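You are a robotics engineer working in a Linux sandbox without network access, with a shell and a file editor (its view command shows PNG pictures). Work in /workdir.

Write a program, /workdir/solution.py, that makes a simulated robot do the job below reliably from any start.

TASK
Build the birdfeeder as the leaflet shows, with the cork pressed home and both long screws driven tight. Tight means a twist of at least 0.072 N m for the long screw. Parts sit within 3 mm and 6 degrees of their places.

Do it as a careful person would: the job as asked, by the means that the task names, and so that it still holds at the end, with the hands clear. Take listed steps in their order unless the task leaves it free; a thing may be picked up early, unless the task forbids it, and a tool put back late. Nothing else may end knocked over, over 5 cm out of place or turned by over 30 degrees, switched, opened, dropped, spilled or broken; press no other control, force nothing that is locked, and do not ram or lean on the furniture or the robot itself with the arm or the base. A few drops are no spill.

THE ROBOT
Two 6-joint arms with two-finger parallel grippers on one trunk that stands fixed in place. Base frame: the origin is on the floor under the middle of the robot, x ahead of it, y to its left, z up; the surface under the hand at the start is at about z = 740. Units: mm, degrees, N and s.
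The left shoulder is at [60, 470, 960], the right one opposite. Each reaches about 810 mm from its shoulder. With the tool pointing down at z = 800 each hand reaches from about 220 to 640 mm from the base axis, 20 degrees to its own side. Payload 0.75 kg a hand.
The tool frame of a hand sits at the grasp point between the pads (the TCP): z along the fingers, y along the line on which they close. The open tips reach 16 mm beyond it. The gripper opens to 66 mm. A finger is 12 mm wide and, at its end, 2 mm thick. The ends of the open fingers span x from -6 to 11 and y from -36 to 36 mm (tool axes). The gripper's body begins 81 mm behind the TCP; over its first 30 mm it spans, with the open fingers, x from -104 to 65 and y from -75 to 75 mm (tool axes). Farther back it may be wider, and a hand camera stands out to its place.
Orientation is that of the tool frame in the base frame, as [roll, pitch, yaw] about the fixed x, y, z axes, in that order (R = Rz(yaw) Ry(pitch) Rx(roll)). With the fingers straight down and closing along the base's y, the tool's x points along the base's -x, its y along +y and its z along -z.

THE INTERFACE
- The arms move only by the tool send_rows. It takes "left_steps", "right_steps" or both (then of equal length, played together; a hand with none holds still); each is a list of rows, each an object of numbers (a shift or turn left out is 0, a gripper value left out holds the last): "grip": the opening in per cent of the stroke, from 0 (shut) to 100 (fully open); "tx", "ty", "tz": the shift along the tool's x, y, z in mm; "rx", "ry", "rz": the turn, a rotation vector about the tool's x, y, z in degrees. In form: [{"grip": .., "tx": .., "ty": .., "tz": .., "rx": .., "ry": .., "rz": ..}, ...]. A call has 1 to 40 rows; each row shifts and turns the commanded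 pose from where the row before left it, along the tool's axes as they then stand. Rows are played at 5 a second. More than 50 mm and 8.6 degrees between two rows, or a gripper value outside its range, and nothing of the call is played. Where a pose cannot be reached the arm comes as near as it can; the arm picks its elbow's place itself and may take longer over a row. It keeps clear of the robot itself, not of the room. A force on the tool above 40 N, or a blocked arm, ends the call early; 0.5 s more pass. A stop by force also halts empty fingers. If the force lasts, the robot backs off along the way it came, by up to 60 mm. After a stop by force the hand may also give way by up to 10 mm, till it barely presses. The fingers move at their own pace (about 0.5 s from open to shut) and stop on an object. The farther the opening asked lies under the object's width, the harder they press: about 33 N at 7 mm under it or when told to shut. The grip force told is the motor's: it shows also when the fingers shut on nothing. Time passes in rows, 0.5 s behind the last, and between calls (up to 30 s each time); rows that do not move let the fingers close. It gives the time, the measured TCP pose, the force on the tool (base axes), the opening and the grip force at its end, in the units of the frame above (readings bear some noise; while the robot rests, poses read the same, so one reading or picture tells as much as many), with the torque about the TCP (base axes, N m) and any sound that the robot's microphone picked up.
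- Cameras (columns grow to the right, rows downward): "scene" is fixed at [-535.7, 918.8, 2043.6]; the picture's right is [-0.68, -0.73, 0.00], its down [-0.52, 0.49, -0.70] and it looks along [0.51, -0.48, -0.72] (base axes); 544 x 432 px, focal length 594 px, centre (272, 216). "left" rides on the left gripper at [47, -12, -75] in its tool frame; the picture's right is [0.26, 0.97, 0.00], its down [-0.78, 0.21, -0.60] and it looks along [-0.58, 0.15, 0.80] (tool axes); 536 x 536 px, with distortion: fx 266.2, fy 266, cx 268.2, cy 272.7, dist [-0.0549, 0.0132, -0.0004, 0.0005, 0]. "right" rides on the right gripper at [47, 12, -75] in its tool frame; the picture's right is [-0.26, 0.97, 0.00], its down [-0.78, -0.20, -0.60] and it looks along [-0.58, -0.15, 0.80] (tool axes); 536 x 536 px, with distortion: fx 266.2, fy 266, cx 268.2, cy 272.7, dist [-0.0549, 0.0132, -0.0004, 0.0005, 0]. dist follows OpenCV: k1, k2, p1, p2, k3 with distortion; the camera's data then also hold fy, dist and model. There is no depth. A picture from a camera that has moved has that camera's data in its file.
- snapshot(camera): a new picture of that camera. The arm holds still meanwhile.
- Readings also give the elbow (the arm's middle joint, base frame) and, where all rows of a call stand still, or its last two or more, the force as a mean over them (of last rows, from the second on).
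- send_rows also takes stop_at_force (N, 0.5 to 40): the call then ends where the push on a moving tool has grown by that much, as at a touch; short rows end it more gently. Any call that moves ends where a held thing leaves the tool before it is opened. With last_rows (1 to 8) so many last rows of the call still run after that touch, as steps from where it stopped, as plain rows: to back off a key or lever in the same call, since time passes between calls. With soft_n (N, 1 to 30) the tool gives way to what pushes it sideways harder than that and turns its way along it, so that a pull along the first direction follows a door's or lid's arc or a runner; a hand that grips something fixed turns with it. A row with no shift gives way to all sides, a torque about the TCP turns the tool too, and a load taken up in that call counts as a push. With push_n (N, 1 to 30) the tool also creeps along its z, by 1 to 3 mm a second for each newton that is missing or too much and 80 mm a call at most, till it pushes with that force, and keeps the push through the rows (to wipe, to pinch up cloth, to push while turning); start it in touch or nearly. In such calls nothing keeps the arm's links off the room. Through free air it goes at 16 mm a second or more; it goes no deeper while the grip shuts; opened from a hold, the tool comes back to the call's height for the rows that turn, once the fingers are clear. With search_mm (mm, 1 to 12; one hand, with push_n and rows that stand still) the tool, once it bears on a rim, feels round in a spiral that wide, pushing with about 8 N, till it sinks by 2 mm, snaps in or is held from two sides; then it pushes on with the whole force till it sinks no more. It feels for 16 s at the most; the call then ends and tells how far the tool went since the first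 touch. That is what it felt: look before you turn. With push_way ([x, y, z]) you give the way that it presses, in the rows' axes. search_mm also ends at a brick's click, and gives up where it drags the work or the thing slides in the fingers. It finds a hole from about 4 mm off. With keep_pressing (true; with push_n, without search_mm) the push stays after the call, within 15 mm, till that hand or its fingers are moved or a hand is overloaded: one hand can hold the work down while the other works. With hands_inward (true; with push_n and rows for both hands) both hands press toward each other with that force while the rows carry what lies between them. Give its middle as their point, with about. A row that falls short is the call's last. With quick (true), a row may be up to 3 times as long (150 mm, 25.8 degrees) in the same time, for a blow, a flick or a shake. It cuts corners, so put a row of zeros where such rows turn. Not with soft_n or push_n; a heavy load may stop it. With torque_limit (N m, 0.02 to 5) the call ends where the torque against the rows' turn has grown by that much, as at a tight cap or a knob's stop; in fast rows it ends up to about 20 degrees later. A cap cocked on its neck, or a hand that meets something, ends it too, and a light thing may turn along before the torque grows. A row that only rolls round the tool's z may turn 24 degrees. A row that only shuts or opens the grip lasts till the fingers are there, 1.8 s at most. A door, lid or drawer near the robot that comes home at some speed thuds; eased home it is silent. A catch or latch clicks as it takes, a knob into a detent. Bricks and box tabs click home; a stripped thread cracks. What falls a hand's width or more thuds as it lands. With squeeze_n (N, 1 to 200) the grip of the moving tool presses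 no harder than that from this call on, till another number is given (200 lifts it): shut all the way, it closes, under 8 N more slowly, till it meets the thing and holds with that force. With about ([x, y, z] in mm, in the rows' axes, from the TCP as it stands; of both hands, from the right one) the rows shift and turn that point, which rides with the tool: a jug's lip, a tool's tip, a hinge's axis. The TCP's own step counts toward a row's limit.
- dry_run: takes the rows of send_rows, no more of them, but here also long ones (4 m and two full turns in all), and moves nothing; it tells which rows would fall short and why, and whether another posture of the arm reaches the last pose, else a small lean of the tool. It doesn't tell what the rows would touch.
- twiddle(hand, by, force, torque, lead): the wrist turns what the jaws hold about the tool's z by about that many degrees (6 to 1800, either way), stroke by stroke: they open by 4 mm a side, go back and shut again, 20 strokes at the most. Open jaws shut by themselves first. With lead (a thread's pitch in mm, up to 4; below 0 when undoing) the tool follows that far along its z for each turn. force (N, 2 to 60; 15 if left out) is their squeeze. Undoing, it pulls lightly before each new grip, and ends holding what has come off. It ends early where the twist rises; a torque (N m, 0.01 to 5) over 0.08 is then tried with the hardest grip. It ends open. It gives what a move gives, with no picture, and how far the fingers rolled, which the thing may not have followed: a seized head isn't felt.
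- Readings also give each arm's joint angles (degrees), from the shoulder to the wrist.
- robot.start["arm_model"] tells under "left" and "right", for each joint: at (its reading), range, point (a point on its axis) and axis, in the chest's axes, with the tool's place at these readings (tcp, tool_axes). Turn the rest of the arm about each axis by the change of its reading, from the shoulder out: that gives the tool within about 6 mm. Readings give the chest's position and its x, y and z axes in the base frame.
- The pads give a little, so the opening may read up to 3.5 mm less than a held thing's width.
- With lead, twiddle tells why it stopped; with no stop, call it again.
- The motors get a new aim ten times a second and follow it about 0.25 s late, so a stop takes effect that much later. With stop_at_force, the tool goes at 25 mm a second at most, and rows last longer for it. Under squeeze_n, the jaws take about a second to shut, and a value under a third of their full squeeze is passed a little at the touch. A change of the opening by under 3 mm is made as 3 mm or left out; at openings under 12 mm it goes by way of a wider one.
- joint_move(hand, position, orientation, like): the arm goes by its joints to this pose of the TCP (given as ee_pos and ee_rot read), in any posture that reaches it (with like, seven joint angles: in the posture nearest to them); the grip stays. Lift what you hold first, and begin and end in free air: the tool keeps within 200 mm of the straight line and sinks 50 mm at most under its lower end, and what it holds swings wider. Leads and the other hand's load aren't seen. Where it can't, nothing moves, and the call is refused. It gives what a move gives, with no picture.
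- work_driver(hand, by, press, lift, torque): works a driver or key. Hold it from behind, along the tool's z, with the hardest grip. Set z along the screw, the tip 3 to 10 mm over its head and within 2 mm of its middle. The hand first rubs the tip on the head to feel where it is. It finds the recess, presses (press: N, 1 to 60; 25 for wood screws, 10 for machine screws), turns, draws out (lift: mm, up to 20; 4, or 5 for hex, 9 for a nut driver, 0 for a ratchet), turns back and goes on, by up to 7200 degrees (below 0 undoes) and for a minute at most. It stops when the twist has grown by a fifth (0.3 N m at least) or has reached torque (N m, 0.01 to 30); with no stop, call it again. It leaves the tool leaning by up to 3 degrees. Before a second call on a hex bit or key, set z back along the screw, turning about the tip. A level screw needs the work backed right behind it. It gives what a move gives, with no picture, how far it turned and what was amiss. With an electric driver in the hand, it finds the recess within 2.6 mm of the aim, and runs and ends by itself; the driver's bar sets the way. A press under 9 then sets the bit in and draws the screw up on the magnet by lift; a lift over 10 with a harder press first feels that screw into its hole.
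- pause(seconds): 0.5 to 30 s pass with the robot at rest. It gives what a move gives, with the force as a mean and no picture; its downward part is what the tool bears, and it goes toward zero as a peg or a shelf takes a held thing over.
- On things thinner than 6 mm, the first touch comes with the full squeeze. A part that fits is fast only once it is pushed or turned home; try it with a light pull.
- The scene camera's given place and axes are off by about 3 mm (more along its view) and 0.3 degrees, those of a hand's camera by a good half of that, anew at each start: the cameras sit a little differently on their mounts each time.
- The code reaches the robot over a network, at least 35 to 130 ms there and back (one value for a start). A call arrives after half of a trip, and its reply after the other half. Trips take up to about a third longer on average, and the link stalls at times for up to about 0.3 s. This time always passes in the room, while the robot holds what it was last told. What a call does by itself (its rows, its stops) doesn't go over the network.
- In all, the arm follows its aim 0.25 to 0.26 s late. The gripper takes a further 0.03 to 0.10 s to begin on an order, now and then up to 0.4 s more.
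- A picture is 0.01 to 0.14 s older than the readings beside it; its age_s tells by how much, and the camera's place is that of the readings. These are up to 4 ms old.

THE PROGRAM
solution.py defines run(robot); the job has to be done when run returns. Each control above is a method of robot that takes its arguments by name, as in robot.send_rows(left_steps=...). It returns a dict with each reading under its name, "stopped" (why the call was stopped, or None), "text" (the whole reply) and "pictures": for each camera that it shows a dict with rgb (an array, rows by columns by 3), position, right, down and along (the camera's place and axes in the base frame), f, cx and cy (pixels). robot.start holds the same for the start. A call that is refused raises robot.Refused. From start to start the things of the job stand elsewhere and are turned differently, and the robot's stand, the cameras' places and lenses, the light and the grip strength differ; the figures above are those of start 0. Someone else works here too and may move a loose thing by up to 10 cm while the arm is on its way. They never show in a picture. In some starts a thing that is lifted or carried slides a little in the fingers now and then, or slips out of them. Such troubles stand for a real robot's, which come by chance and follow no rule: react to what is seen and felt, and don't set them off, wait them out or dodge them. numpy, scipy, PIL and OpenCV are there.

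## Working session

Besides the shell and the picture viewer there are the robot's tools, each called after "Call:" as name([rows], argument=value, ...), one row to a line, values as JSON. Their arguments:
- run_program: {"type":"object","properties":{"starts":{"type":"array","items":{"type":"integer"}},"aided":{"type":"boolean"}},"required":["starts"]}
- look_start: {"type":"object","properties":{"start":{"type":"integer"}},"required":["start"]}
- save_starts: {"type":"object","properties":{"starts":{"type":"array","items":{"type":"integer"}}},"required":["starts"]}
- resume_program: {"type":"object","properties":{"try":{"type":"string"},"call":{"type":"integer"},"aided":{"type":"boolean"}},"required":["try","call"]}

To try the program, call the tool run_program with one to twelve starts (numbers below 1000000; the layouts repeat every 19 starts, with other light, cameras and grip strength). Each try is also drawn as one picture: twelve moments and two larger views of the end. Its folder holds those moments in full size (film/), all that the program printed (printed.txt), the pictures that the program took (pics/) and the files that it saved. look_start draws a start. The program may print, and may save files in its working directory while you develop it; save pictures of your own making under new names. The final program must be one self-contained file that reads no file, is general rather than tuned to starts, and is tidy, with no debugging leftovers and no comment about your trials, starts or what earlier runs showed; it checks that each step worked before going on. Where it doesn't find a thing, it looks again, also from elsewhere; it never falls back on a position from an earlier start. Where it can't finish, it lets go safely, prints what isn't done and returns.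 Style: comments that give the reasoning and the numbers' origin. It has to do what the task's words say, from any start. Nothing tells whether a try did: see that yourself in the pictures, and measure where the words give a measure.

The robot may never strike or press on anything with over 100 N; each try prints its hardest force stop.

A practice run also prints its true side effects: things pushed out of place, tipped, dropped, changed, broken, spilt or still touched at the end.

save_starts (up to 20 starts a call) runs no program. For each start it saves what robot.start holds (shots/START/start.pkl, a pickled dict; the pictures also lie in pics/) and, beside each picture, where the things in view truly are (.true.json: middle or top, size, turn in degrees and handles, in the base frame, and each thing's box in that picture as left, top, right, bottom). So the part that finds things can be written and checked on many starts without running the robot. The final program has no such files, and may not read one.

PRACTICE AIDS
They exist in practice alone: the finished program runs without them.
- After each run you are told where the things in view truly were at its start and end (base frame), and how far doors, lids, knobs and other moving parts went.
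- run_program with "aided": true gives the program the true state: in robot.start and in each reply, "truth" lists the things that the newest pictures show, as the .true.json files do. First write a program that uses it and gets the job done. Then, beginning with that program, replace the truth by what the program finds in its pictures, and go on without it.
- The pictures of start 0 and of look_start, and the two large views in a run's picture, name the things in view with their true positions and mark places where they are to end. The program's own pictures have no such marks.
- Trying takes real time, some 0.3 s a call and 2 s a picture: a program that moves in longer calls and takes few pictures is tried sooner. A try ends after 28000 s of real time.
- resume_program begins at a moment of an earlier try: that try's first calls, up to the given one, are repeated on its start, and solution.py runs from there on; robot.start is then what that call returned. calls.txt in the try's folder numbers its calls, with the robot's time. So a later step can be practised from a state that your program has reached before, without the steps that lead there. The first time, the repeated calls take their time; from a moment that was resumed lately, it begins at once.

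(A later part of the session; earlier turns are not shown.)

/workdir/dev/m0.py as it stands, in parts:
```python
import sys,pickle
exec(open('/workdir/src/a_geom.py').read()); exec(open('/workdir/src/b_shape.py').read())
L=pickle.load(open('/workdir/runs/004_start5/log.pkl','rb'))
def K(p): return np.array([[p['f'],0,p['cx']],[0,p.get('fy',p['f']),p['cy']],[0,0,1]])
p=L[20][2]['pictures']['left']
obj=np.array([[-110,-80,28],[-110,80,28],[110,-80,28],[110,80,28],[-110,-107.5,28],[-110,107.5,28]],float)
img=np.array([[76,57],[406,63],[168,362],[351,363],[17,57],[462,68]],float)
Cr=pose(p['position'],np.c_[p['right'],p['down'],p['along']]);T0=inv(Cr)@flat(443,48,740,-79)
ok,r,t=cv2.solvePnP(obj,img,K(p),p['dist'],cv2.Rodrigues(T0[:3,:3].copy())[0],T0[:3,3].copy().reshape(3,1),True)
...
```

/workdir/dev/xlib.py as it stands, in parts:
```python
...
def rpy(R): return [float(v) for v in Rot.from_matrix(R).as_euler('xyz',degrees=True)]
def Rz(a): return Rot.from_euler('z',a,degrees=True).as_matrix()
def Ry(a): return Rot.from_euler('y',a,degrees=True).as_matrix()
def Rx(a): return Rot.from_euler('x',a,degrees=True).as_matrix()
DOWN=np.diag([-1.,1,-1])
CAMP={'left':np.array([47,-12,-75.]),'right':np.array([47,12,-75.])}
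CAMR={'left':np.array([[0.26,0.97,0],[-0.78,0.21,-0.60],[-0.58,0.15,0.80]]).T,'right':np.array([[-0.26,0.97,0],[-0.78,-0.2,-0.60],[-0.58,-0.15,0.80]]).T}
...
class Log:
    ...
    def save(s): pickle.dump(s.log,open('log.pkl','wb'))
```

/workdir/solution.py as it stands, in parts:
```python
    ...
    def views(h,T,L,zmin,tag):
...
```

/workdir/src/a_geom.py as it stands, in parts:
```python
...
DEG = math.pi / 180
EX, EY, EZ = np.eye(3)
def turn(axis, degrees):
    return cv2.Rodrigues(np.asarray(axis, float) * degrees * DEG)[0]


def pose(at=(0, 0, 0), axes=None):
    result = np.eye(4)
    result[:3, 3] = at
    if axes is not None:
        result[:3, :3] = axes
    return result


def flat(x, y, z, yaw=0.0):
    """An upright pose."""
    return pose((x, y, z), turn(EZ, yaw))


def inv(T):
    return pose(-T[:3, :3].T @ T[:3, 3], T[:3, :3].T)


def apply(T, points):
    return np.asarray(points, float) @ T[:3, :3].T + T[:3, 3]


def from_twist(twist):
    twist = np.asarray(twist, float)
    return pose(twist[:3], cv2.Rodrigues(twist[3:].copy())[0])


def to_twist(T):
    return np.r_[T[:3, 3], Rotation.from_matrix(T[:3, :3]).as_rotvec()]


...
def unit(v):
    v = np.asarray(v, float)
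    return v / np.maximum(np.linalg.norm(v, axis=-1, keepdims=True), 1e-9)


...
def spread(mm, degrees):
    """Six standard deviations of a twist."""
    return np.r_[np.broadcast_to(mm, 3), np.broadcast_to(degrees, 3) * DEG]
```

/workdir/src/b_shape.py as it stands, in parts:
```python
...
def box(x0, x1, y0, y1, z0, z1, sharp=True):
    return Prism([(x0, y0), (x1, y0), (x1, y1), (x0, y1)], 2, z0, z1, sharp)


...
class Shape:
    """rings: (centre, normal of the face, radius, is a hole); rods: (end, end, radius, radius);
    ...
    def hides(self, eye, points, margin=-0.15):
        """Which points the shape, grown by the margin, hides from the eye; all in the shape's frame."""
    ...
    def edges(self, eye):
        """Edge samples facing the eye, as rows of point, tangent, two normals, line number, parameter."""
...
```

View /workdir/tmp/a.png

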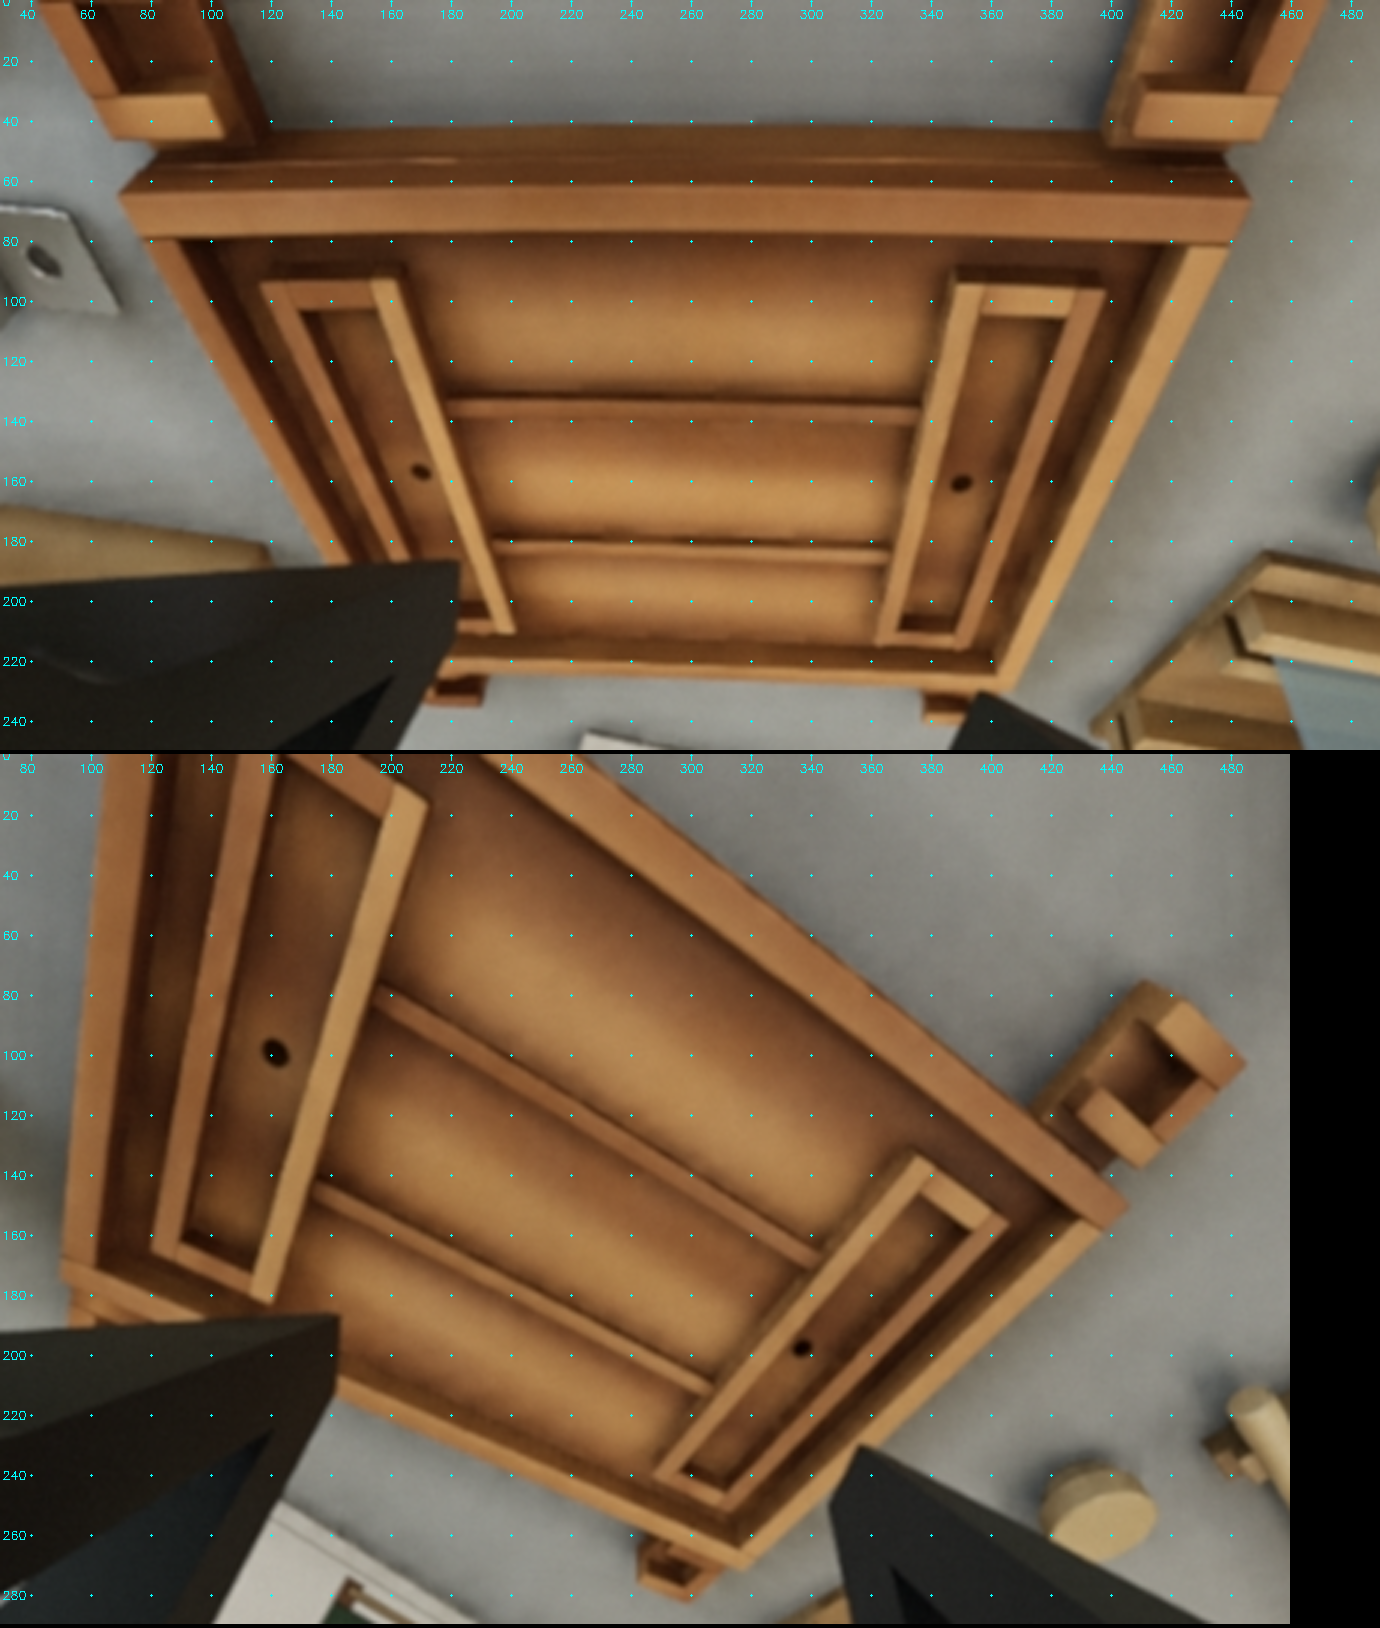

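```bash
cd /workdir; cat > dev/pba.py <<'E'
import sys,pickle
exec(open('/workdir/src/a_geom.py').read())
from scipy.optimize import least_squares
np.set_printoptions(precision=2,suppress=True,linewidth=160)
def K(p): return np.array([[p['f'],0,p['cx']],[0,p.get('fy',p['f']),p['cy']],[0,0,1]])
def pic(L,i): return list(L[i][2]['pictures'].values())[0]
def cam(p): return pose(p['position'],Rotation.from_matrix(np.c_[p['right'],p['down'],p['along']]).as_matrix())
def pba(L,Tobj,obs,par,wp=(0.02,2)):
    names=list(par); ids=list(obs)
    def res(x):
        P=dict(zip(names,x)); r=[(x[:len(names)]-[par[n] for n in names])*0.02]
        for k,i in enumerate(ids):
            p=pic(L,i); tw=x[len(names)+6*k:][:6]; T=inv(cam(p)@from_twist(tw))@Tobj
            X=np.array([eval(e,{},P) for e,u,v in obs[i]],float); uv=np.array([(u,v) for e,u,v in obs[i]])
            r.append((cv2.projectPoints(apply(T,X),np.zeros(3),np.zeros(3),K(p),p['dist'])[0].reshape(-1,2)-uv).ravel())
            r.append(tw*np.repeat(wp,3))
        return np.concatenate(r)
    s=least_squares(res,np.r_[[par[n] for n in names],np.zeros(6*len(ids))],loss='soft_l1')
    print({n:round(float(v),1) for n,v in zip(names,s.x)}); print('rms',np.sqrt(np.mean(s.fun**2)),'max',abs(s.fun).max())
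    out={}
    for k,i in enumerate(ids):
        tw=s.x[len(names)+6*k:][:6]; print(i,tw*[1,1,1,57.3,57.3,57.3]); out[i]=cam(pic(L,i))@from_twist(tw)
    return out
if __name__=='__main__':
    L=pickle.load(open('/workdir/runs/004_start5/log.pkl','rb'))
    obs={20:[('-110,-W,28',76,57),('-110,W,28',406,63),('110,-W,28',168,362),('110,W,28',351,363),('-110,-107.5,Hc',17,57),('-110,107.5,Hc',462,68),
     ('-Xi,-Wi,28',98,78),('-Xi,Wi,28',384,83),('-So,-Yo,Hs',129,105),('-So,Yo,Hs',356,110),('-Si,-Yo,Hs',143,169),('-Si,Yo,Hs',346,172),('-Ao,-Yi,Hs',143,119.5),('-Ao,Yi,Hs',342,123),('-Ai,-Yi,Hs',151,157),('-Ai,Yi,Hs',337,161),
     ('Si,-Yo,Hs',179,322),('Si,Yo,Hs',318,323),('So,-Yo,Hs',185,347),('So,Yo,Hs',314,348),('-Xh,0,Hf',244.5,137),('Si,-Ro,Hr',217,318),('Si,-Ri,Hr',223,318),('Si,Ri,Hr',274,319),('Si,Ro,Hr',280,319),
     ('-Cx,-107.5,Hc',38,114),('-Cx,-Co,Hc',50,114),('-Ce,-Co,Hc',37,76),('-Ce,-Ci,Hc',62,76),('-110,-Cw,Hc',72,58),('-Cx,107.5,Hc',445,123),('-Cx,Co,Hc',433,122),('-Ce,Ci,Hc',420,84),('-Ce,Co,Hc',444,85)],
     22:[('-110,W,28',418,116),('-110,-107.5,Hc',35,94),('-110,107.5,Hc',487,112),('-110,-107.5,0',54,77),('-110,107.5,0',473,91),('-So,-Yo,Hs',143,140),('-So,Yo,Hs',362,150),('-Xh,0,Hf',252.5,159),('-Xi,Wi,28',391,131),('-Xi,-Wi,28',112,120),('-Cx,107.5,Hc',457,158),('-Cx,-107.5,Hc',62,139),('-Si,Yo,Hs',348,196),('-So,-Yo,Hf',149,131)],
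     12:[('110,-W,28',69,64),('-110,-W,28',446,66),('-110,W,28',367,231),('Xi,-Wi,28',88,79),('-Xi,-Wi,28',426,81),('So,-Yo,Hs',116,94),('Si,-Yo,Hs',161,93),('-Si,-Yo,Hs',349,94),('-So,-Yo,Hs',398,96),('Si,Yo,Hs',202,211),('-Si,Yo,Hs',322,214),('-So,Yo,Hs',351,216),('Xh,0,Hf',169.5,156.5),('-Xh,0,Hf',349.5,160.5),('110,-Cw,Hc',67,46),('Cx,-Cw,Hc',104,46),('Cx,-Ci,Hc',99,31),('-Cx,-Cw,Hc',407,45),('-110,-Cw,Hc',450,47),('-110,-Ci,Hc',456,31.5),('Si,-Ri,Hr',180,138),('-Si,-Ri,Hr',335,141)],
     14:[('-110,-W,28',446,151),('-110,W,28',317,272),('Si,-Yo,Hs',212,16),('Si,Yo,Hs',160,183),('So,Yo,Hs',120,165),('-Si,-Yo,Hs',375,133),('-So,-Yo,Hs',406,155),('-So,Yo,Hs',312,253),('-Si,Yo,Hs',287,240),('Xh,0,Hf',161,99),('-Xh,0,Hf',336.5,197),('-110,-107.5,Hc',485,102),('-110,-Cw,Hc',450,137),('-Cx,-Cw,Hc',429,119),('-Cx,-107.5,Hc',462,80),('-Cx,-107.5,0',451,75),('Si,-Ro,Hr',197,77),('Si,-Ri,Hr',194,83),('Si,Ri,Hr',175,142),('Si,Ro,Hr',173,147),('-Cx2,-Ci,Hf2',432,110)]}
    par=dict(W=75,Hc=22,Xi=102,Wi=67,So=90,Si=60,Yo=57,Hs=22,Ao=85,Ai=65,Yi=51,Xh=75,Hf=14,Ro=25,Ri=21,Hr=18,Cx=86,Co=101,Ce=103,Ci=89,Cw=83,Cx2=86,Hf2=12)
    o=pba(L,flat(443,48,740,-79),obs,par)
E
python3 dev/pba.py
```

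```text
{'W': 75.0, 'Hc': 20.3, 'Xi': 102.2, 'Wi': 66.9, 'So': 90.4, 'Si': 59.6, 'Yo': 56.7, 'Hs': 25.2, 'Ao': 84.3, 'Ai': 65.9, 'Yi': 50.8, 'Xh': 75.3, 'Hf': 16.0, 'Ro': 25.6, 'Ri': 20.9, 'Hr': 20.6, 'Cx': 86.6, 'Co': 101.0, 'Ce': 102.9, 'Ci': 88.0, 'Cw': 81.4, 'Cx2': 111.6, 'Hf2': -25.8}
rms 1.4375666400186171 max 19.927100220824627
20 [ 1.49  3.2   1.04  0.56 -0.8   3.45]
22 [ 1.04  2.05  0.55  1.11 -1.12  3.51]
12 [ 0.41  0.55 -0.27 -0.81 -2.27  2.89]
14 [ 0.46  0.47 -0.09 -1.   -2.18  2.39]
```

```bash
cd /workdir; cat > dev/view0.py <<'E'
class View:
    def __init__(self, picture):
        self.rgb = np.asarray(picture['rgb'])
        self.height, self.width = self.rgb.shape[:2]
        self.focal = np.array([picture['f'], picture.get('fy', picture['f'])], float)
        self.centre = np.array([picture['cx'], picture['cy']], float)
        self.dist = np.array(picture.get('dist', np.zeros(5)), float)
        axes = np.c_[picture['right'], picture['down'], picture['along']]
        self.given = pose(picture['position'], Rotation.from_matrix(axes).as_matrix())
        self.image = cv2.GaussianBlur(self.rgb.astype(np.float32), (0, 0), 0.6)
        self.blocked = np.zeros((self.height, self.width), bool)

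    def project(self, points):
        z = np.maximum(points[:, 2], 1.0)
        x, y = np.clip(points[:, 0] / z, -3, 3), np.clip(points[:, 1] / z, -3, 3)
        k1, k2, p1, p2, k3 = self.dist
        r2 = x * x + y * y
        gain = 1 + r2 * (k1 + r2 * (k2 + r2 * k3))
        return np.c_[x * gain + 2 * p1 * x * y + p2 * (r2 + 2 * x * x),
                     y * gain + 2 * p2 * x * y + p1 * (r2 + 2 * y * y)] * self.focal + self.centre

    def rays(self, pixels):
        K = np.array([[self.focal[0], 0, self.centre[0]], [0, self.focal[1], self.centre[1]], [0, 0, 1]])
        xy = cv2.undistortPoints(np.array(pixels, float).reshape(-1, 1, 2), K, self.dist).reshape(-1, 2)
        return np.c_[xy, np.ones(len(xy))]

    def free(self, pixels):
        u, v = np.rint(pixels).astype(int).T
        inside = (u >= 4) & (v >= 4) & (u < self.width - 4) & (v < self.height - 4)
        return inside & ~self.blocked[np.clip(v, 0, self.height - 1), np.clip(u, 0, self.width - 1)]

    def visible(self, shape, T, others=()):
        eye = inv(T)[:3, 3]
        rows = shape.edges(eye)
        seen = apply(T, rows[:, :3])
        rows = rows[(seen[:, 2] > 10) & self.free(self.project(seen))]
        lifted = rows[:, :3] + 0.4 * unit(eye - rows[:, :3]) + 0.2 * (rows[:, 6:9] + rows[:, 9:12])
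        keep = ~shape.hides(eye, lifted)
        for other, To in others:
            keep &= ~other.hides(inv(To)[:3, 3], apply(inv(To) @ T, lifted), 0.3)
        return rows[keep]

    def normals(self, rows, T):
        pixel = self.project(apply(T, rows[:, :3]))
        along = self.project(apply(T, rows[:, :3] + 0.1 * rows[:, 3:6])) - pixel
        return pixel, unit(along) @ np.array([[0., 1], [-1, 0]]), np.linalg.norm(along, axis=1) * 10

    def peaks(self, pixel, normal, reach, count=3):
        steps = np.arange(-reach - 1, reach + 1.01, 0.5)
        along = normal @ np.array([[0., 1], [-1, 0]])
        profile = 0
        for side in (-1.2, 0, 1.2):
            at = ((pixel + side * along)[:, None] + steps[:, None] * normal[:, None]).astype(np.float32)
            profile = profile + cv2.remap(self.image, at[..., 0], at[..., 1], cv2.INTER_CUBIC, borderMode=cv2.BORDER_REPLICATE) / 3
        slope = np.linalg.norm(profile[:, 2:] - profile[:, :-2], axis=2)
        before, here, after = slope[:, :-2], slope[:, 1:-1], slope[:, 2:]
        strength = np.where((here > before) & (here >= after), here, 0)
        offset = steps[2:-2] + 0.25 * (before - after) / np.minimum(before - 2 * here + after, -1e-6)
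        best = np.argsort(-strength, 1)[:, :count]
        strength = np.take_along_axis(strength, best, 1)
        return np.where(strength > 0, np.take_along_axis(offset, best, 1), 0), strength

def dark_mask(v):
    g=v.image; d=((g.max(2)<62)&(g.max(2)-g.min(2)<22)).astype(np.uint8)
    d=cv2.morphologyEx(d,cv2.MORPH_OPEN,np.ones((5,5)))
    n,lab,st,_=cv2.connectedComponentsWithStats(d)
    m=np.isin(lab,[i for i in range(1,n) if st[i,4]>3000])
    return cv2.dilate(m.astype(np.uint8),np.ones((11,11)))>0
E
cat > dev/eba.py <<'E'
import sys,pickle,time
for f in ('src/a_geom.py','src/b_shape.py','dev/view0.py'): exec(open('/workdir/'+f).read())
np.set_printoptions(precision=2,suppress=True,linewidth=160)
def pic(L,i): return list(L[i][2]['pictures'].values())[0]
def jac(v,rows,T):
    "d(normal offset)/d(twist in object frame)"
    px,n,sc=v.normals(rows,T); P=apply(T,rows[:,:3])
    G=np.stack([((v.project(P+0.01*T[:3,k])-px)*n).sum(1)*100 for k in range(3)],1)
    return px,n,sc,G,np.c_[G,np.cross(rows[:,:3],G)]
def pick(off,st,sig,cur=0):
    w=np.minimum(st,25)*(st>2.5)/(1+((off-cur)/sig)**2)**2
    k=w.argmax(1); i=np.arange(len(k))
    return off[i,k],w[i,k]/25
def score(v,shape,T,rows=None,others=()):
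    if rows is None: rows=v.visible(shape,T,others)
    if len(rows)<5: return 0
    px,n,sc=v.normals(rows,T); off,st=v.peaks(px,n,2)
    return pick(off,st,0.8)[1].sum()
def fit(v,shape,T,prior,sigs=(4,3,2,1.5,1,0.7,0.7),others=()):
    T0=T.copy()
    for it,s in enumerate(sigs):
        if it in(0,3): rows=v.visible(shape,T,others)
        if len(rows)<5: return T
        px,n,sc,G,J=jac(v,rows,T); off,st=v.peaks(px,n,int(2*s+1)); o,w=pick(off,st,s); w=w*(sc>0.3)/s**2
        H=J.T@(w[:,None]*J)+prior; T=T@from_twist(np.linalg.solve(H,J.T@(w*o)-prior@to_twist(inv(T0)@T)))
    return T
def coarse(v,shape,T,rng=24,top=4,rolls=(-4,-2,0,2,4),others=()):
    "search over camera rotations"
    gx=cv2.Sobel(v.image,cv2.CV_32F,1,0)/8; gy=cv2.Sobel(v.image,cv2.CV_32F,0,1)/8
    maps=[]
    for a in np.arange(8)*np.pi/8:
        g=np.linalg.norm(gx*np.cos(a)+gy*np.sin(a),axis=2); h=np.linalg.norm(-gx*np.sin(a)+gy*np.cos(a),axis=2)
        m=np.clip(g-h,0,15); m[v.blocked]=2; maps.append(cv2.GaussianBlur(m,(0,0),1.0))
    maps=np.array(maps); rows=v.visible(shape,T,others); rows=rows[::max(1,len(rows)//300)]; C=[]
    if len(rows)<5: return [T]
    for r in rolls:
        for a in np.arange(-rng,rng+1,2)/266:
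            for b in np.arange(-rng,rng+1,2)/266:
                D=from_twist([0,0,0,a,b,r*DEG])@T
                if a==-rng/266 and b==a: k=np.rint(np.arctan2(*v.normals(rows,D)[1].T[::-1])/np.pi*8).astype(int)%8
                u=np.clip(np.rint(v.project(apply(D,rows[:,:3]))).astype(int),0,535)
                C.append((maps[k,u[:,1],u[:,0]].mean(),a,b,r,D))
    C.sort(key=lambda c:-c[0]); out=[]
    for c in C:
        if all(abs(c[1]-o[1])+abs(c[2]-o[2])>5/266 or abs(c[3]-o[3])>2 for o in out): out.append(c)
        if len(out)==top: break
    return [c[4] for c in out]
def draw(v,items,s=2,rot=False):
    im=cv2.resize(v.rgb[:,:,::-1].copy(),None,fx=s,fy=s,interpolation=cv2.INTER_CUBIC)
    for shape,T in items:
        rows=v.visible(shape,T,[o for o in items if o[0] is not shape])
        if not len(rows): continue
        px,n,sc=v.normals(rows,T); off,st=v.peaks(px,n,2); o,w=pick(off,st,0.8)
        for p,ww in zip(px,w): cv2.circle(im,tuple(np.rint(((p+.5)*s-.5)*8).astype(int).tolist()),7,(0,255,0) if ww>0.12 else (255,0,255),-1,cv2.LINE_AA,3)
    return im
def resample(shape,rows,eye):
    out=[]
    for r in rows:
        k=int(r[12]);t=r[13]
        if k<0:
            a,b,ra,rb=shape.rods[(-1-k)//2]; a=np.array(a,float);b=np.array(b,float); out.append(a+t*(b-a)+(ra+t*(rb-ra))*r[6:9])
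        elif k<len(shape.lines): a,b=shape.lines[k][:2]; out.append(a+t*(b-a))
        else:
            c,n,rad,h=shape.rings[k-len(shape.lines)]; out.append(np.array(c)+rad*np.cross(r[3:6],n))
    return np.array(out)
def bundle(make,par,views,Ts,free,sigs=(2,1.5,1,0.7,0.5,0.5),priors=None,intr=False,psig=3.0,others=None):
    names=free; m=len(names); ni=4 if intr else 0
    for s in sigs:
        shape=make(**par); alts=[make(**{**par,n:par[n]+0.02}) for n in names]
        N=m+ni+6*len(views); H=np.zeros((N,N)); g=np.zeros(N); rs=[]
        H[range(m),range(m)]+=1/psig**2
        for k,(v,T) in enumerate(zip(views,Ts)):
            rows=v.visible(shape,T,others[k] if others else ())
            idx=np.r_[0:m+ni,m+ni+6*k:m+ni+6*k+6]
            pr=priors[k][1] if priors else np.diag(1/spread(10,5)**2)
            H[np.ix_(idx[-6:],idx[-6:])]+=pr
            if priors: g[idx[-6:]]-=pr@to_twist(inv(priors[k][0])@T)
            if len(rows)<5: continue
            px,n,sc,G,J=jac(v,rows,T); off,st=v.peaks(px,n,int(2*s+1)); o,w=pick(off,st,s); w=w*(sc>0.3)/s**2
            X0=resample(shape,rows,None)
            Js=np.array([((resample(a,rows,None)-X0)*G).sum(1)/0.02 for a in alts]).reshape(m,len(rows)).T
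            if intr:
                q=(px-v.centre); Js=np.c_[Js,(q*n).sum(1)/266,n,(q*n).sum(1)*(q**2).sum(1)/266**2]
            A=np.c_[Js,J]; H[np.ix_(idx,idx)]+=A.T@(w[:,None]*A); g[idx]+=A.T@(w*o); rs.append((o,w))
        d=np.linalg.solve(H,g)
        for n,x in zip(names,d): par[n]+=x
        if intr:
            for v in views: v.focal=v.focal+d[m]; v.centre=v.centre+d[m+1:m+3]; v.dist[0]+=d[m+3]
        Ts=[T@from_twist(d[m+ni+6*k:][:6]) for k,T in enumerate(Ts)]
    o=np.concatenate([r[0] for r in rs]);w=np.concatenate([r[1] for r in rs]); sd=np.sqrt(np.diag(np.linalg.inv(H)))
    print('wrms',np.sqrt((w*o*o).sum()/w.sum()),'n',len(o),'meanw',w.mean()*s*s, views[0].focal,views[0].centre,views[0].dist[0])
    print(', '.join(f'{n}={par[n]:.2f}({e:.2f})' for n,e in zip(names,sd)))
    return par,Ts
def mont(ims,cols,out):
    ims=list(ims)
    while len(ims)%cols: ims.append(ims[0]*0)
    cv2.imwrite(out,np.vstack([np.hstack(ims[i:i+cols]) for i in range(0,len(ims),cols)]))
def getview(L,i):
    v=View(pic(L,i)); v.blocked=dark_mask(v); return v
def mk_base(W,Hc,Xi,Wi,So,Si,Yo,Hs,Ao,Ai,Yi,Xh,Hf,Ro,Ri,Hr,Cx,Co,Ce,Ci,Cw,Hk,Rh,Ht,Yc):
    P=[box(-110,110,-W,W,0,Hf)];rings=[]
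    for s in(-1,1):
        P+=[box(-110,110,s*Wi,s*W,Hf,Ht),box(s*Xi,s*110,-Wi,Wi,Hf,Ht),box(s*Si,s*Ai,-Yo,Yo,Hf,Hs),box(s*Ao,s*So,-Yo,Yo,Hf,Hs),box(-Si,Si,s*Ri,s*Ro,Hf,Hr)]
        rings.append((np.array([s*Xh,0,Hf]),EZ,Rh,True))
        for t in(-1,1):
            P+=[box(s*Ai,s*Ao,t*Yi,t*Yo,Hf,Hs),box(s*Cx,s*110,t*W,t*Yc,0,Hk),box(s*Cx,s*110,t*Cw,t*Ci,Hk,Hc),box(s*Cx,s*110,t*Co,t*Yc,Hk,Hc),box(s*Ce,s*110,t*Ci,t*Co,Hk,Hc)]
    return Shape(P,rings,skip=lambda x,y,z:z<0.5)
E
cat > dev/m1.py <<'E'
exec(open('/workdir/dev/eba.py').read())
L=pickle.load(open('/workdir/runs/004_start5/log.pkl','rb'))
par={'W': 75.0, 'Hc': 20.3, 'Xi': 102.2, 'Wi': 66.9, 'So': 90.4, 'Si': 59.6, 'Yo': 56.7, 'Hs': 25.2, 'Ao': 84.3, 'Ai': 65.9, 'Yi': 50.8, 'Xh': 75.3, 'Hf': 16.0, 'Ro': 25.6, 'Ri': 20.9, 'Hr': 20.6, 'Cx': 86.6, 'Co': 101.0, 'Ce': 102.9, 'Ci': 88.0, 'Cw': 81.4,'Hk':10,'Rh':2.8,'Ht':28,'Yc':107.5}
B=flat(443,48,740,-79); sh=mk_base(**par)
ids=[6,8,10,12,14,16,18,20,22,25,27,29,33,35,37,39,42,44,46]
V=[getview(L,i) for i in ids];Ts=[]
for i,v in zip(ids,V):
    t=time.time()
    T0=inv(v.given@from_twist([1,1,0,0,-0.025,0.05]))@B
    C=[fit(v,sh,T,np.diag(1/spread(5,3)**2)) for T in coarse(v,sh,T0,16,4,(-2,0,2))]
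    S=[score(v,sh,T) for T in C]; T=C[np.argmax(S)]; Ts.append(T)
    print(i,np.round(S),to_twist(inv(v.given)@B@inv(T))*[1,1,1,57.3,57.3,57.3],round(time.time()-t,1))
free=[n for n in par if n!='Ht']
par,Ts=bundle(mk_base,par,V,Ts,free)
par,Ts=bundle(mk_base,par,V,Ts,free,sigs=(0.7,0.5,0.5),intr=True)
sh=mk_base(**par)
mont([draw(V[k],[(sh,Ts[k])])[:760] for k in (3,4,7,8)],2,'/workdir/tmp/a.png')
E
time python3 dev/m1.py
```

```text
6 [671. 479. 671. 455.] [ 2.86  2.4   1.85  0.17 -0.77  3.  ] 0.5
8 [715. 715. 470. 476.] [ 2.22  0.8   1.08  0.56 -1.17  3.35] 0.4
10 [703. 702. 377. 241.] [ 0.6  -0.39  0.69 -0.82 -1.6   3.65] 0.4
12 [728. 316. 332. 333.] [ 0.55 -0.35 -0.05 -1.05 -2.29  2.87] 0.4
14 [700. 699. 427. 428.] [ 0.64 -1.37  0.08 -1.43 -2.13  2.26] 0.4
16 [413. 264. 213. 413.] [ 1.44 -0.11  1.4  -1.41 -1.33  2.56] 0.3
18 [496. 495. 282. 256.] [ 0.27  0.19  0.63 -0.8  -0.96  3.6 ] 0.3
20 [716. 422. 435. 375.] [ 2.26  2.07  1.25  0.27 -0.97  3.29] 0.4
22 [691. 692. 432. 386.] [ 1.41  1.02  0.36  0.71 -1.2   3.54] 0.4
25 [247. 246. 150. 143.] [ 2.09  0.27  1.26 -0.6  -1.23  3.33] 0.3
27 [531. 320. 421. 301.] [ 1.39  2.19  0.85  0.42 -0.52  3.22] 0.3
29 [549. 398. 336. 311.] [ 0.92  0.84  0.29  0.75 -1.01  3.48] 0.3
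33 [405. 404. 214. 189.] [ 1.28  0.26  0.97 -1.19 -1.35  2.85] 0.3
35 [609. 403. 327. 371.] [ 1.03  0.45  0.89 -0.7  -1.37  3.53] 0.4
37 [669. 657. 433. 320.] [ 2.05  2.22  1.21  0.21 -1.04  3.28] 0.4
39 [560. 373. 560. 355.] [ 0.73  0.69  0.45  0.64 -1.25  3.54] 0.4
42 [539. 304. 514. 344.] [ 1.81  0.    1.3  -0.86 -1.29  3.43] 0.4
44 [441. 452. 274. 301.] [ 2.42  2.62  1.7   0.27 -0.78  3.17] 0.3
46 [480. 480. 187. 270.] [ 1.88  0.86  1.02  0.5  -1.12  3.39] 0.4
wrms 0.1756504302100701 n 16265 meanw 0.6945454526306232 [266.2 266. ] [268.2 272.7] -0.0549
W=74.95(0.02), Hc=20.12(0.03), Xi=102.07(0.01), Wi=67.12(0.02), So=90.62(0.01), Si=59.53(0.01), Yo=56.60(0.02), Hs=25.23(0.02), Ao=84.58(0.01), Ai=65.59(0.01), Yi=50.49(0.02), Xh=75.09(0.03), Hf=16.30(0.06), Ro=25.24(0.01), Ri=20.80(0.01), Hr=20.90(0.04), Cx=86.31(0.03), Co=100.52(0.04), Ce=103.02(0.03), Ci=87.63(0.03), Cw=80.83(0.03), Hk=9.58(0.09), Rh=2.73(0.02), Yc=107.34(0.03)
wrms 0.17147795750787215 n 16262 meanw 0.7034295501168656 [265.92 265.72] [267.71 271.39] -0.05469882548639011
W=74.93(0.02), Hc=20.14(0.03), Xi=102.08(0.01), Wi=67.10(0.02), So=90.63(0.01), Si=59.54(0.01), Yo=56.58(0.02), Hs=25.24(0.02), Ao=84.59(0.01), Ai=65.60(0.01), Yi=50.48(0.02), Xh=75.10(0.03), Hf=16.32(0.06), Ro=25.25(0.01), Ri=20.80(0.01), Hr=20.94(0.04), Cx=86.31(0.03), Co=100.50(0.04), Ce=103.01(0.03), Ci=87.61(0.03), Cw=80.81(0.03), Hk=9.63(0.09), Rh=2.73(0.02), Yc=107.32(0.03)
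real	0m30.690s
user	0m40.838s
sys	0m0.473s
```

View /workdir/tmp/a.png

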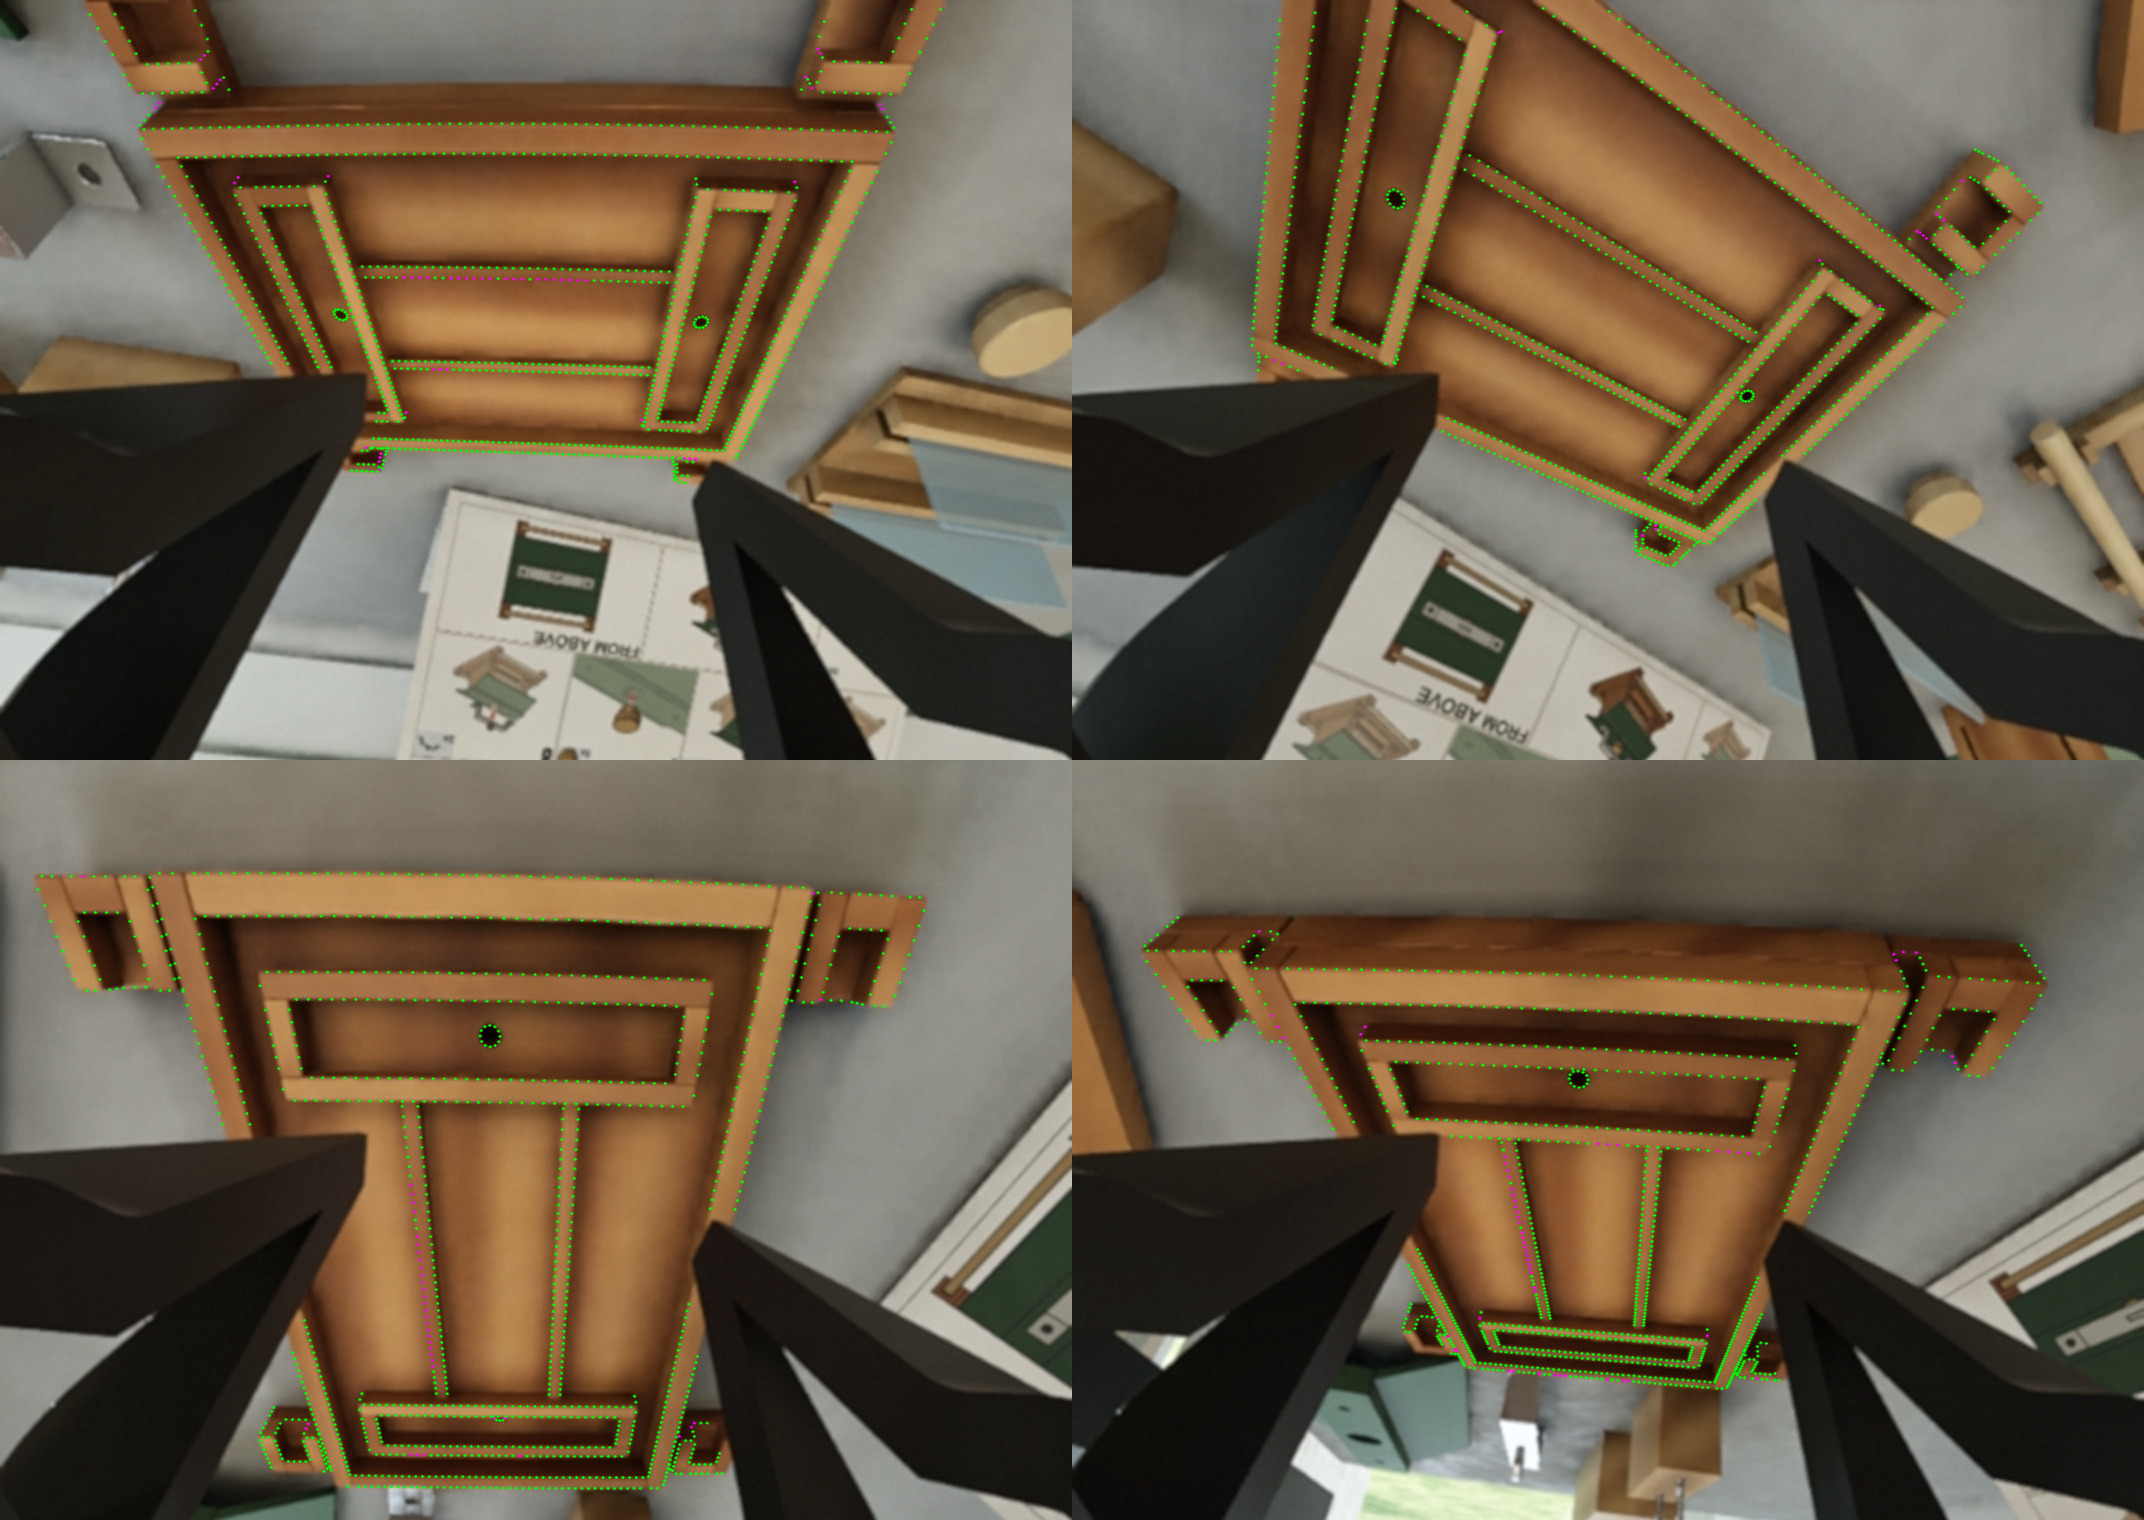

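```bash
cd /workdir; cat >> dev/m1.py <<'E'
E
cat > dev/models.py <<'E'
BASEP=dict(W=75,Hc=20,Xi=102,Wi=67,So=90.55,Si=59.5,Yo=56.55,Hs=25.1,Ao=84.55,Ai=65.55,Yi=50.5,Xh=75,Hf=16.1,Ro=25.2,Ri=20.8,Hr=20.9,Cx=86.2,Co=100.5,Ce=103,Ci=87.5,Cw=80.7,Hk=9.8,Rh=2.73,Ht=28,Yc=107.3)
E
cat > dev/k0.py <<'E'
exec(open('/workdir/dev/eba.py').read()); exec(open('/workdir/dev/models.py').read())
L=pickle.load(open('/workdir/runs/004_start5/log.pkl','rb'))
am=L[0][2]['arm_model']
def fk(m,q):
    T=np.eye(4)
    for a,p,q0,qq in zip(m['axis'],m['point'],m['at'],q):
        if not any(a): continue
        R=turn(unit(a),qq-q0); T=T@pose(np.array(p)-R@np.array(p),R)
    return pose((0,0,960))@T@pose(m['tcp'],Rotation.from_matrix(np.array(m['tool_axes']).T).as_matrix())
def ee(r,h): return pose(r[h+'_ee_pos'],Rotation.from_euler('xyz',r[h+'_ee_rot'],degrees=True).as_matrix())
for i in range(1,140,6):
    n,k,r=L[i]
    if n!='joint_move': n,k,r=L[i-1]; i-=1
    h=k['hand']; E=ee(r,h); C=pose(k['position'],Rotation.from_euler('xyz',k['orientation'],degrees=True).as_matrix())
    s=''
    if L[i+1][0]=='snapshot': s=to_twist(inv(E)@View(pic(L,i+1)).given)*[1,1,1,57.3,57.3,57.3]
    print(i,h,to_twist(inv(E)@fk(am[h],r[h+'_joint angles']))*[1,1,1,57.3,57.3,57.3],s)
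print(am)
E
python3 dev/k0.py
```

```text
1 right [-0.25 -0.23  0.44  0.1  -0.01  0.07] 
7 left [ 0.21  0.24  0.02 -0.08  0.06  0.02] [ 47.27 -13.6  -76.47 -31.21 -23.9   72.43]
13 left [-0.02 -0.05 -0.89  0.07  0.01 -0.1 ] [ 47.39 -11.96 -76.86 -31.11 -23.96  72.36]
19 left [ 0.34  0.38 -0.13 -0.    0.07 -0.01] [ 47.32 -12.81 -76.58 -31.14 -23.94  72.47]
24 left [-0.   -0.04 -0.15  0.01 -0.01  0.05] [ 47.53 -12.77 -76.6  -31.18 -24.    72.44]
31 left [ 0.42 -0.16 -0.14 -0.02  0.06  0.08] 
36 left [-0.19 -0.35  0.13  0.06 -0.06 -0.03] [ 47.65 -12.86 -76.31 -31.11 -24.14  72.73]
43 left [ 0.18 -0.23  0.47  0.06 -0.02 -0.02] [ 47.32 -13.1  -76.13 -31.21 -24.    72.45]
49 left [ 0.05  0.4   0.03  0.01  0.01 -0.03] [ 47.92 -12.36 -75.9  -31.19 -24.06  72.36]
55 left [ 0.13  0.12 -0.16 -0.    0.05  0.05] [ 47.88 -12.53 -76.63 -31.14 -23.96  72.46]
61 left [ 0.04  0.02 -0.26 -0.08 -0.01  0.01] [ 48.24 -12.43 -75.98 -31.19 -23.94  72.44]
67 left [-0.45  0.25 -0.06 -0.07  0.01  0.08] [ 47.47 -12.6  -76.6  -31.2  -23.95  72.47]
73 left [-0.04 -0.03  0.07  0.04 -0.06  0.01] [ 48.02 -12.12 -75.79 -31.16 -24.03  72.38]
79 left [ 0.05  0.24 -0.28 -0.02 -0.07 -0.05] [ 47.24 -12.79 -76.36 -31.22 -24.04  72.46]
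85 left [-0.16  0.03 -0.25  0.03 -0.07 -0.12] [ 47.14 -13.25 -76.52 -31.31 -24.07  72.52]
91 left [-0.26 -0.32 -0.11  0.02 -0.03 -0.04] 
97 right [-0.05 -0.06 -0.38 -0.02 -0.04  0.09] [ 48.05  11.79 -74.19 -25.67 -33.39 100.82]
103 right [ 0.36  0.24  0.04 -0.02  0.05 -0.03] 
109 right [ 0.14  0.33 -0.    0.    0.05 -0.02] [ 46.7   12.27 -73.71 -25.65 -33.35 100.83]
115 right [ 0.11  0.01  0.06  0.06  0.01 -0.01] [ 46.97  12.18 -73.85 -25.68 -33.46 100.77]
120 right [-0.12  0.72 -0.3  -0.08 -0.06 -0.02] [ 47.3   12.4  -73.83 -25.73 -33.39 100.76]Traceback (most recent call last):
  File "/workdir/dev/k0.py", line 12, in <module>
    n,k,r=L[i]
          ~^^^
IndexError: list index out of range
```

```bash
cd /workdir; cat > solution.py <<'E'
import sys; sys.path.insert(0,'/workdir/dev')
from xlib import *
def run(robot):
    r=Log(robot)
    tr={}
    for t in robot.start['truth']: tr.setdefault(t['name'],[]).append(t)
    def go(h,p,R,shot=True,tag=''):
        try:
            r.joint_move(hand=h,position=[float(v) for v in p],orientation=rpy(R))
            if shot: r.pause(seconds=0.5); r.snapshot(camera=h)
            return True
        except robot.Refused as e: pass
    rng=np.random.default_rng(1)
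    B=np.array(tr['feeder base'][0]['centre'])
    try:
        go('right',[250,-400,1060],Rz(-20)@DOWN,False)
        for h,s in (('left',1),('right',-1)):
            n=0
            while n<36:
                p=np.array([rng.uniform(220,470),s*rng.uniform(-50,330) +B[1],rng.uniform(905,1050)])
                if h=='right' and p[0]>400 and p[1]<-170: continue
                d=B-p
                yaw=np.degrees(np.arctan2(d[1],d[0]))+rng.uniform(-35,35) if np.hypot(*d[:2])>60 else rng.uniform(-120,120)
                R=Rz(yaw)@Ry(-rng.uniform(-12,30))@Rx(rng.uniform(-15,15))@DOWN
                c=(R@CAMR[h]).T@(B-p-R@CAMP[h])
                if not(abs(c[0]/c[2])<0.5 and -0.7<c[1]/c[2]<-0.1): continue
                if np.linalg.norm(p-200*R[:,2]-[60,s*470,960])>590: continue
                n+=bool(go(h,p,R))
            go(h,[400,s*200,1040],Ry(-60)@DOWN,False)
            for g in (100,80,60,45,30,18,8,0,100):
                r.send_rows(**{h+'_steps':[{'grip':g}]*3}); r.snapshot(camera=h)
            if h=='left':
                go(h,[400,120,950],DOWN,False)
                for ax in ('tz','tx','ty'):
                    for d in [-2]*8+[2]*14+[-2]*6:
                        r.send_rows(left_steps=[{ax:d}])
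                r.send_rows(left_steps=[{'tz':20}])
                for k in range(4): r.pause(seconds=0.5)
                r.pause(seconds=5)
            go(h,[250,s*400,1060],Rz(s*20)@DOWN,False)
    finally: r.save()
E
```

```text
(no output)
```

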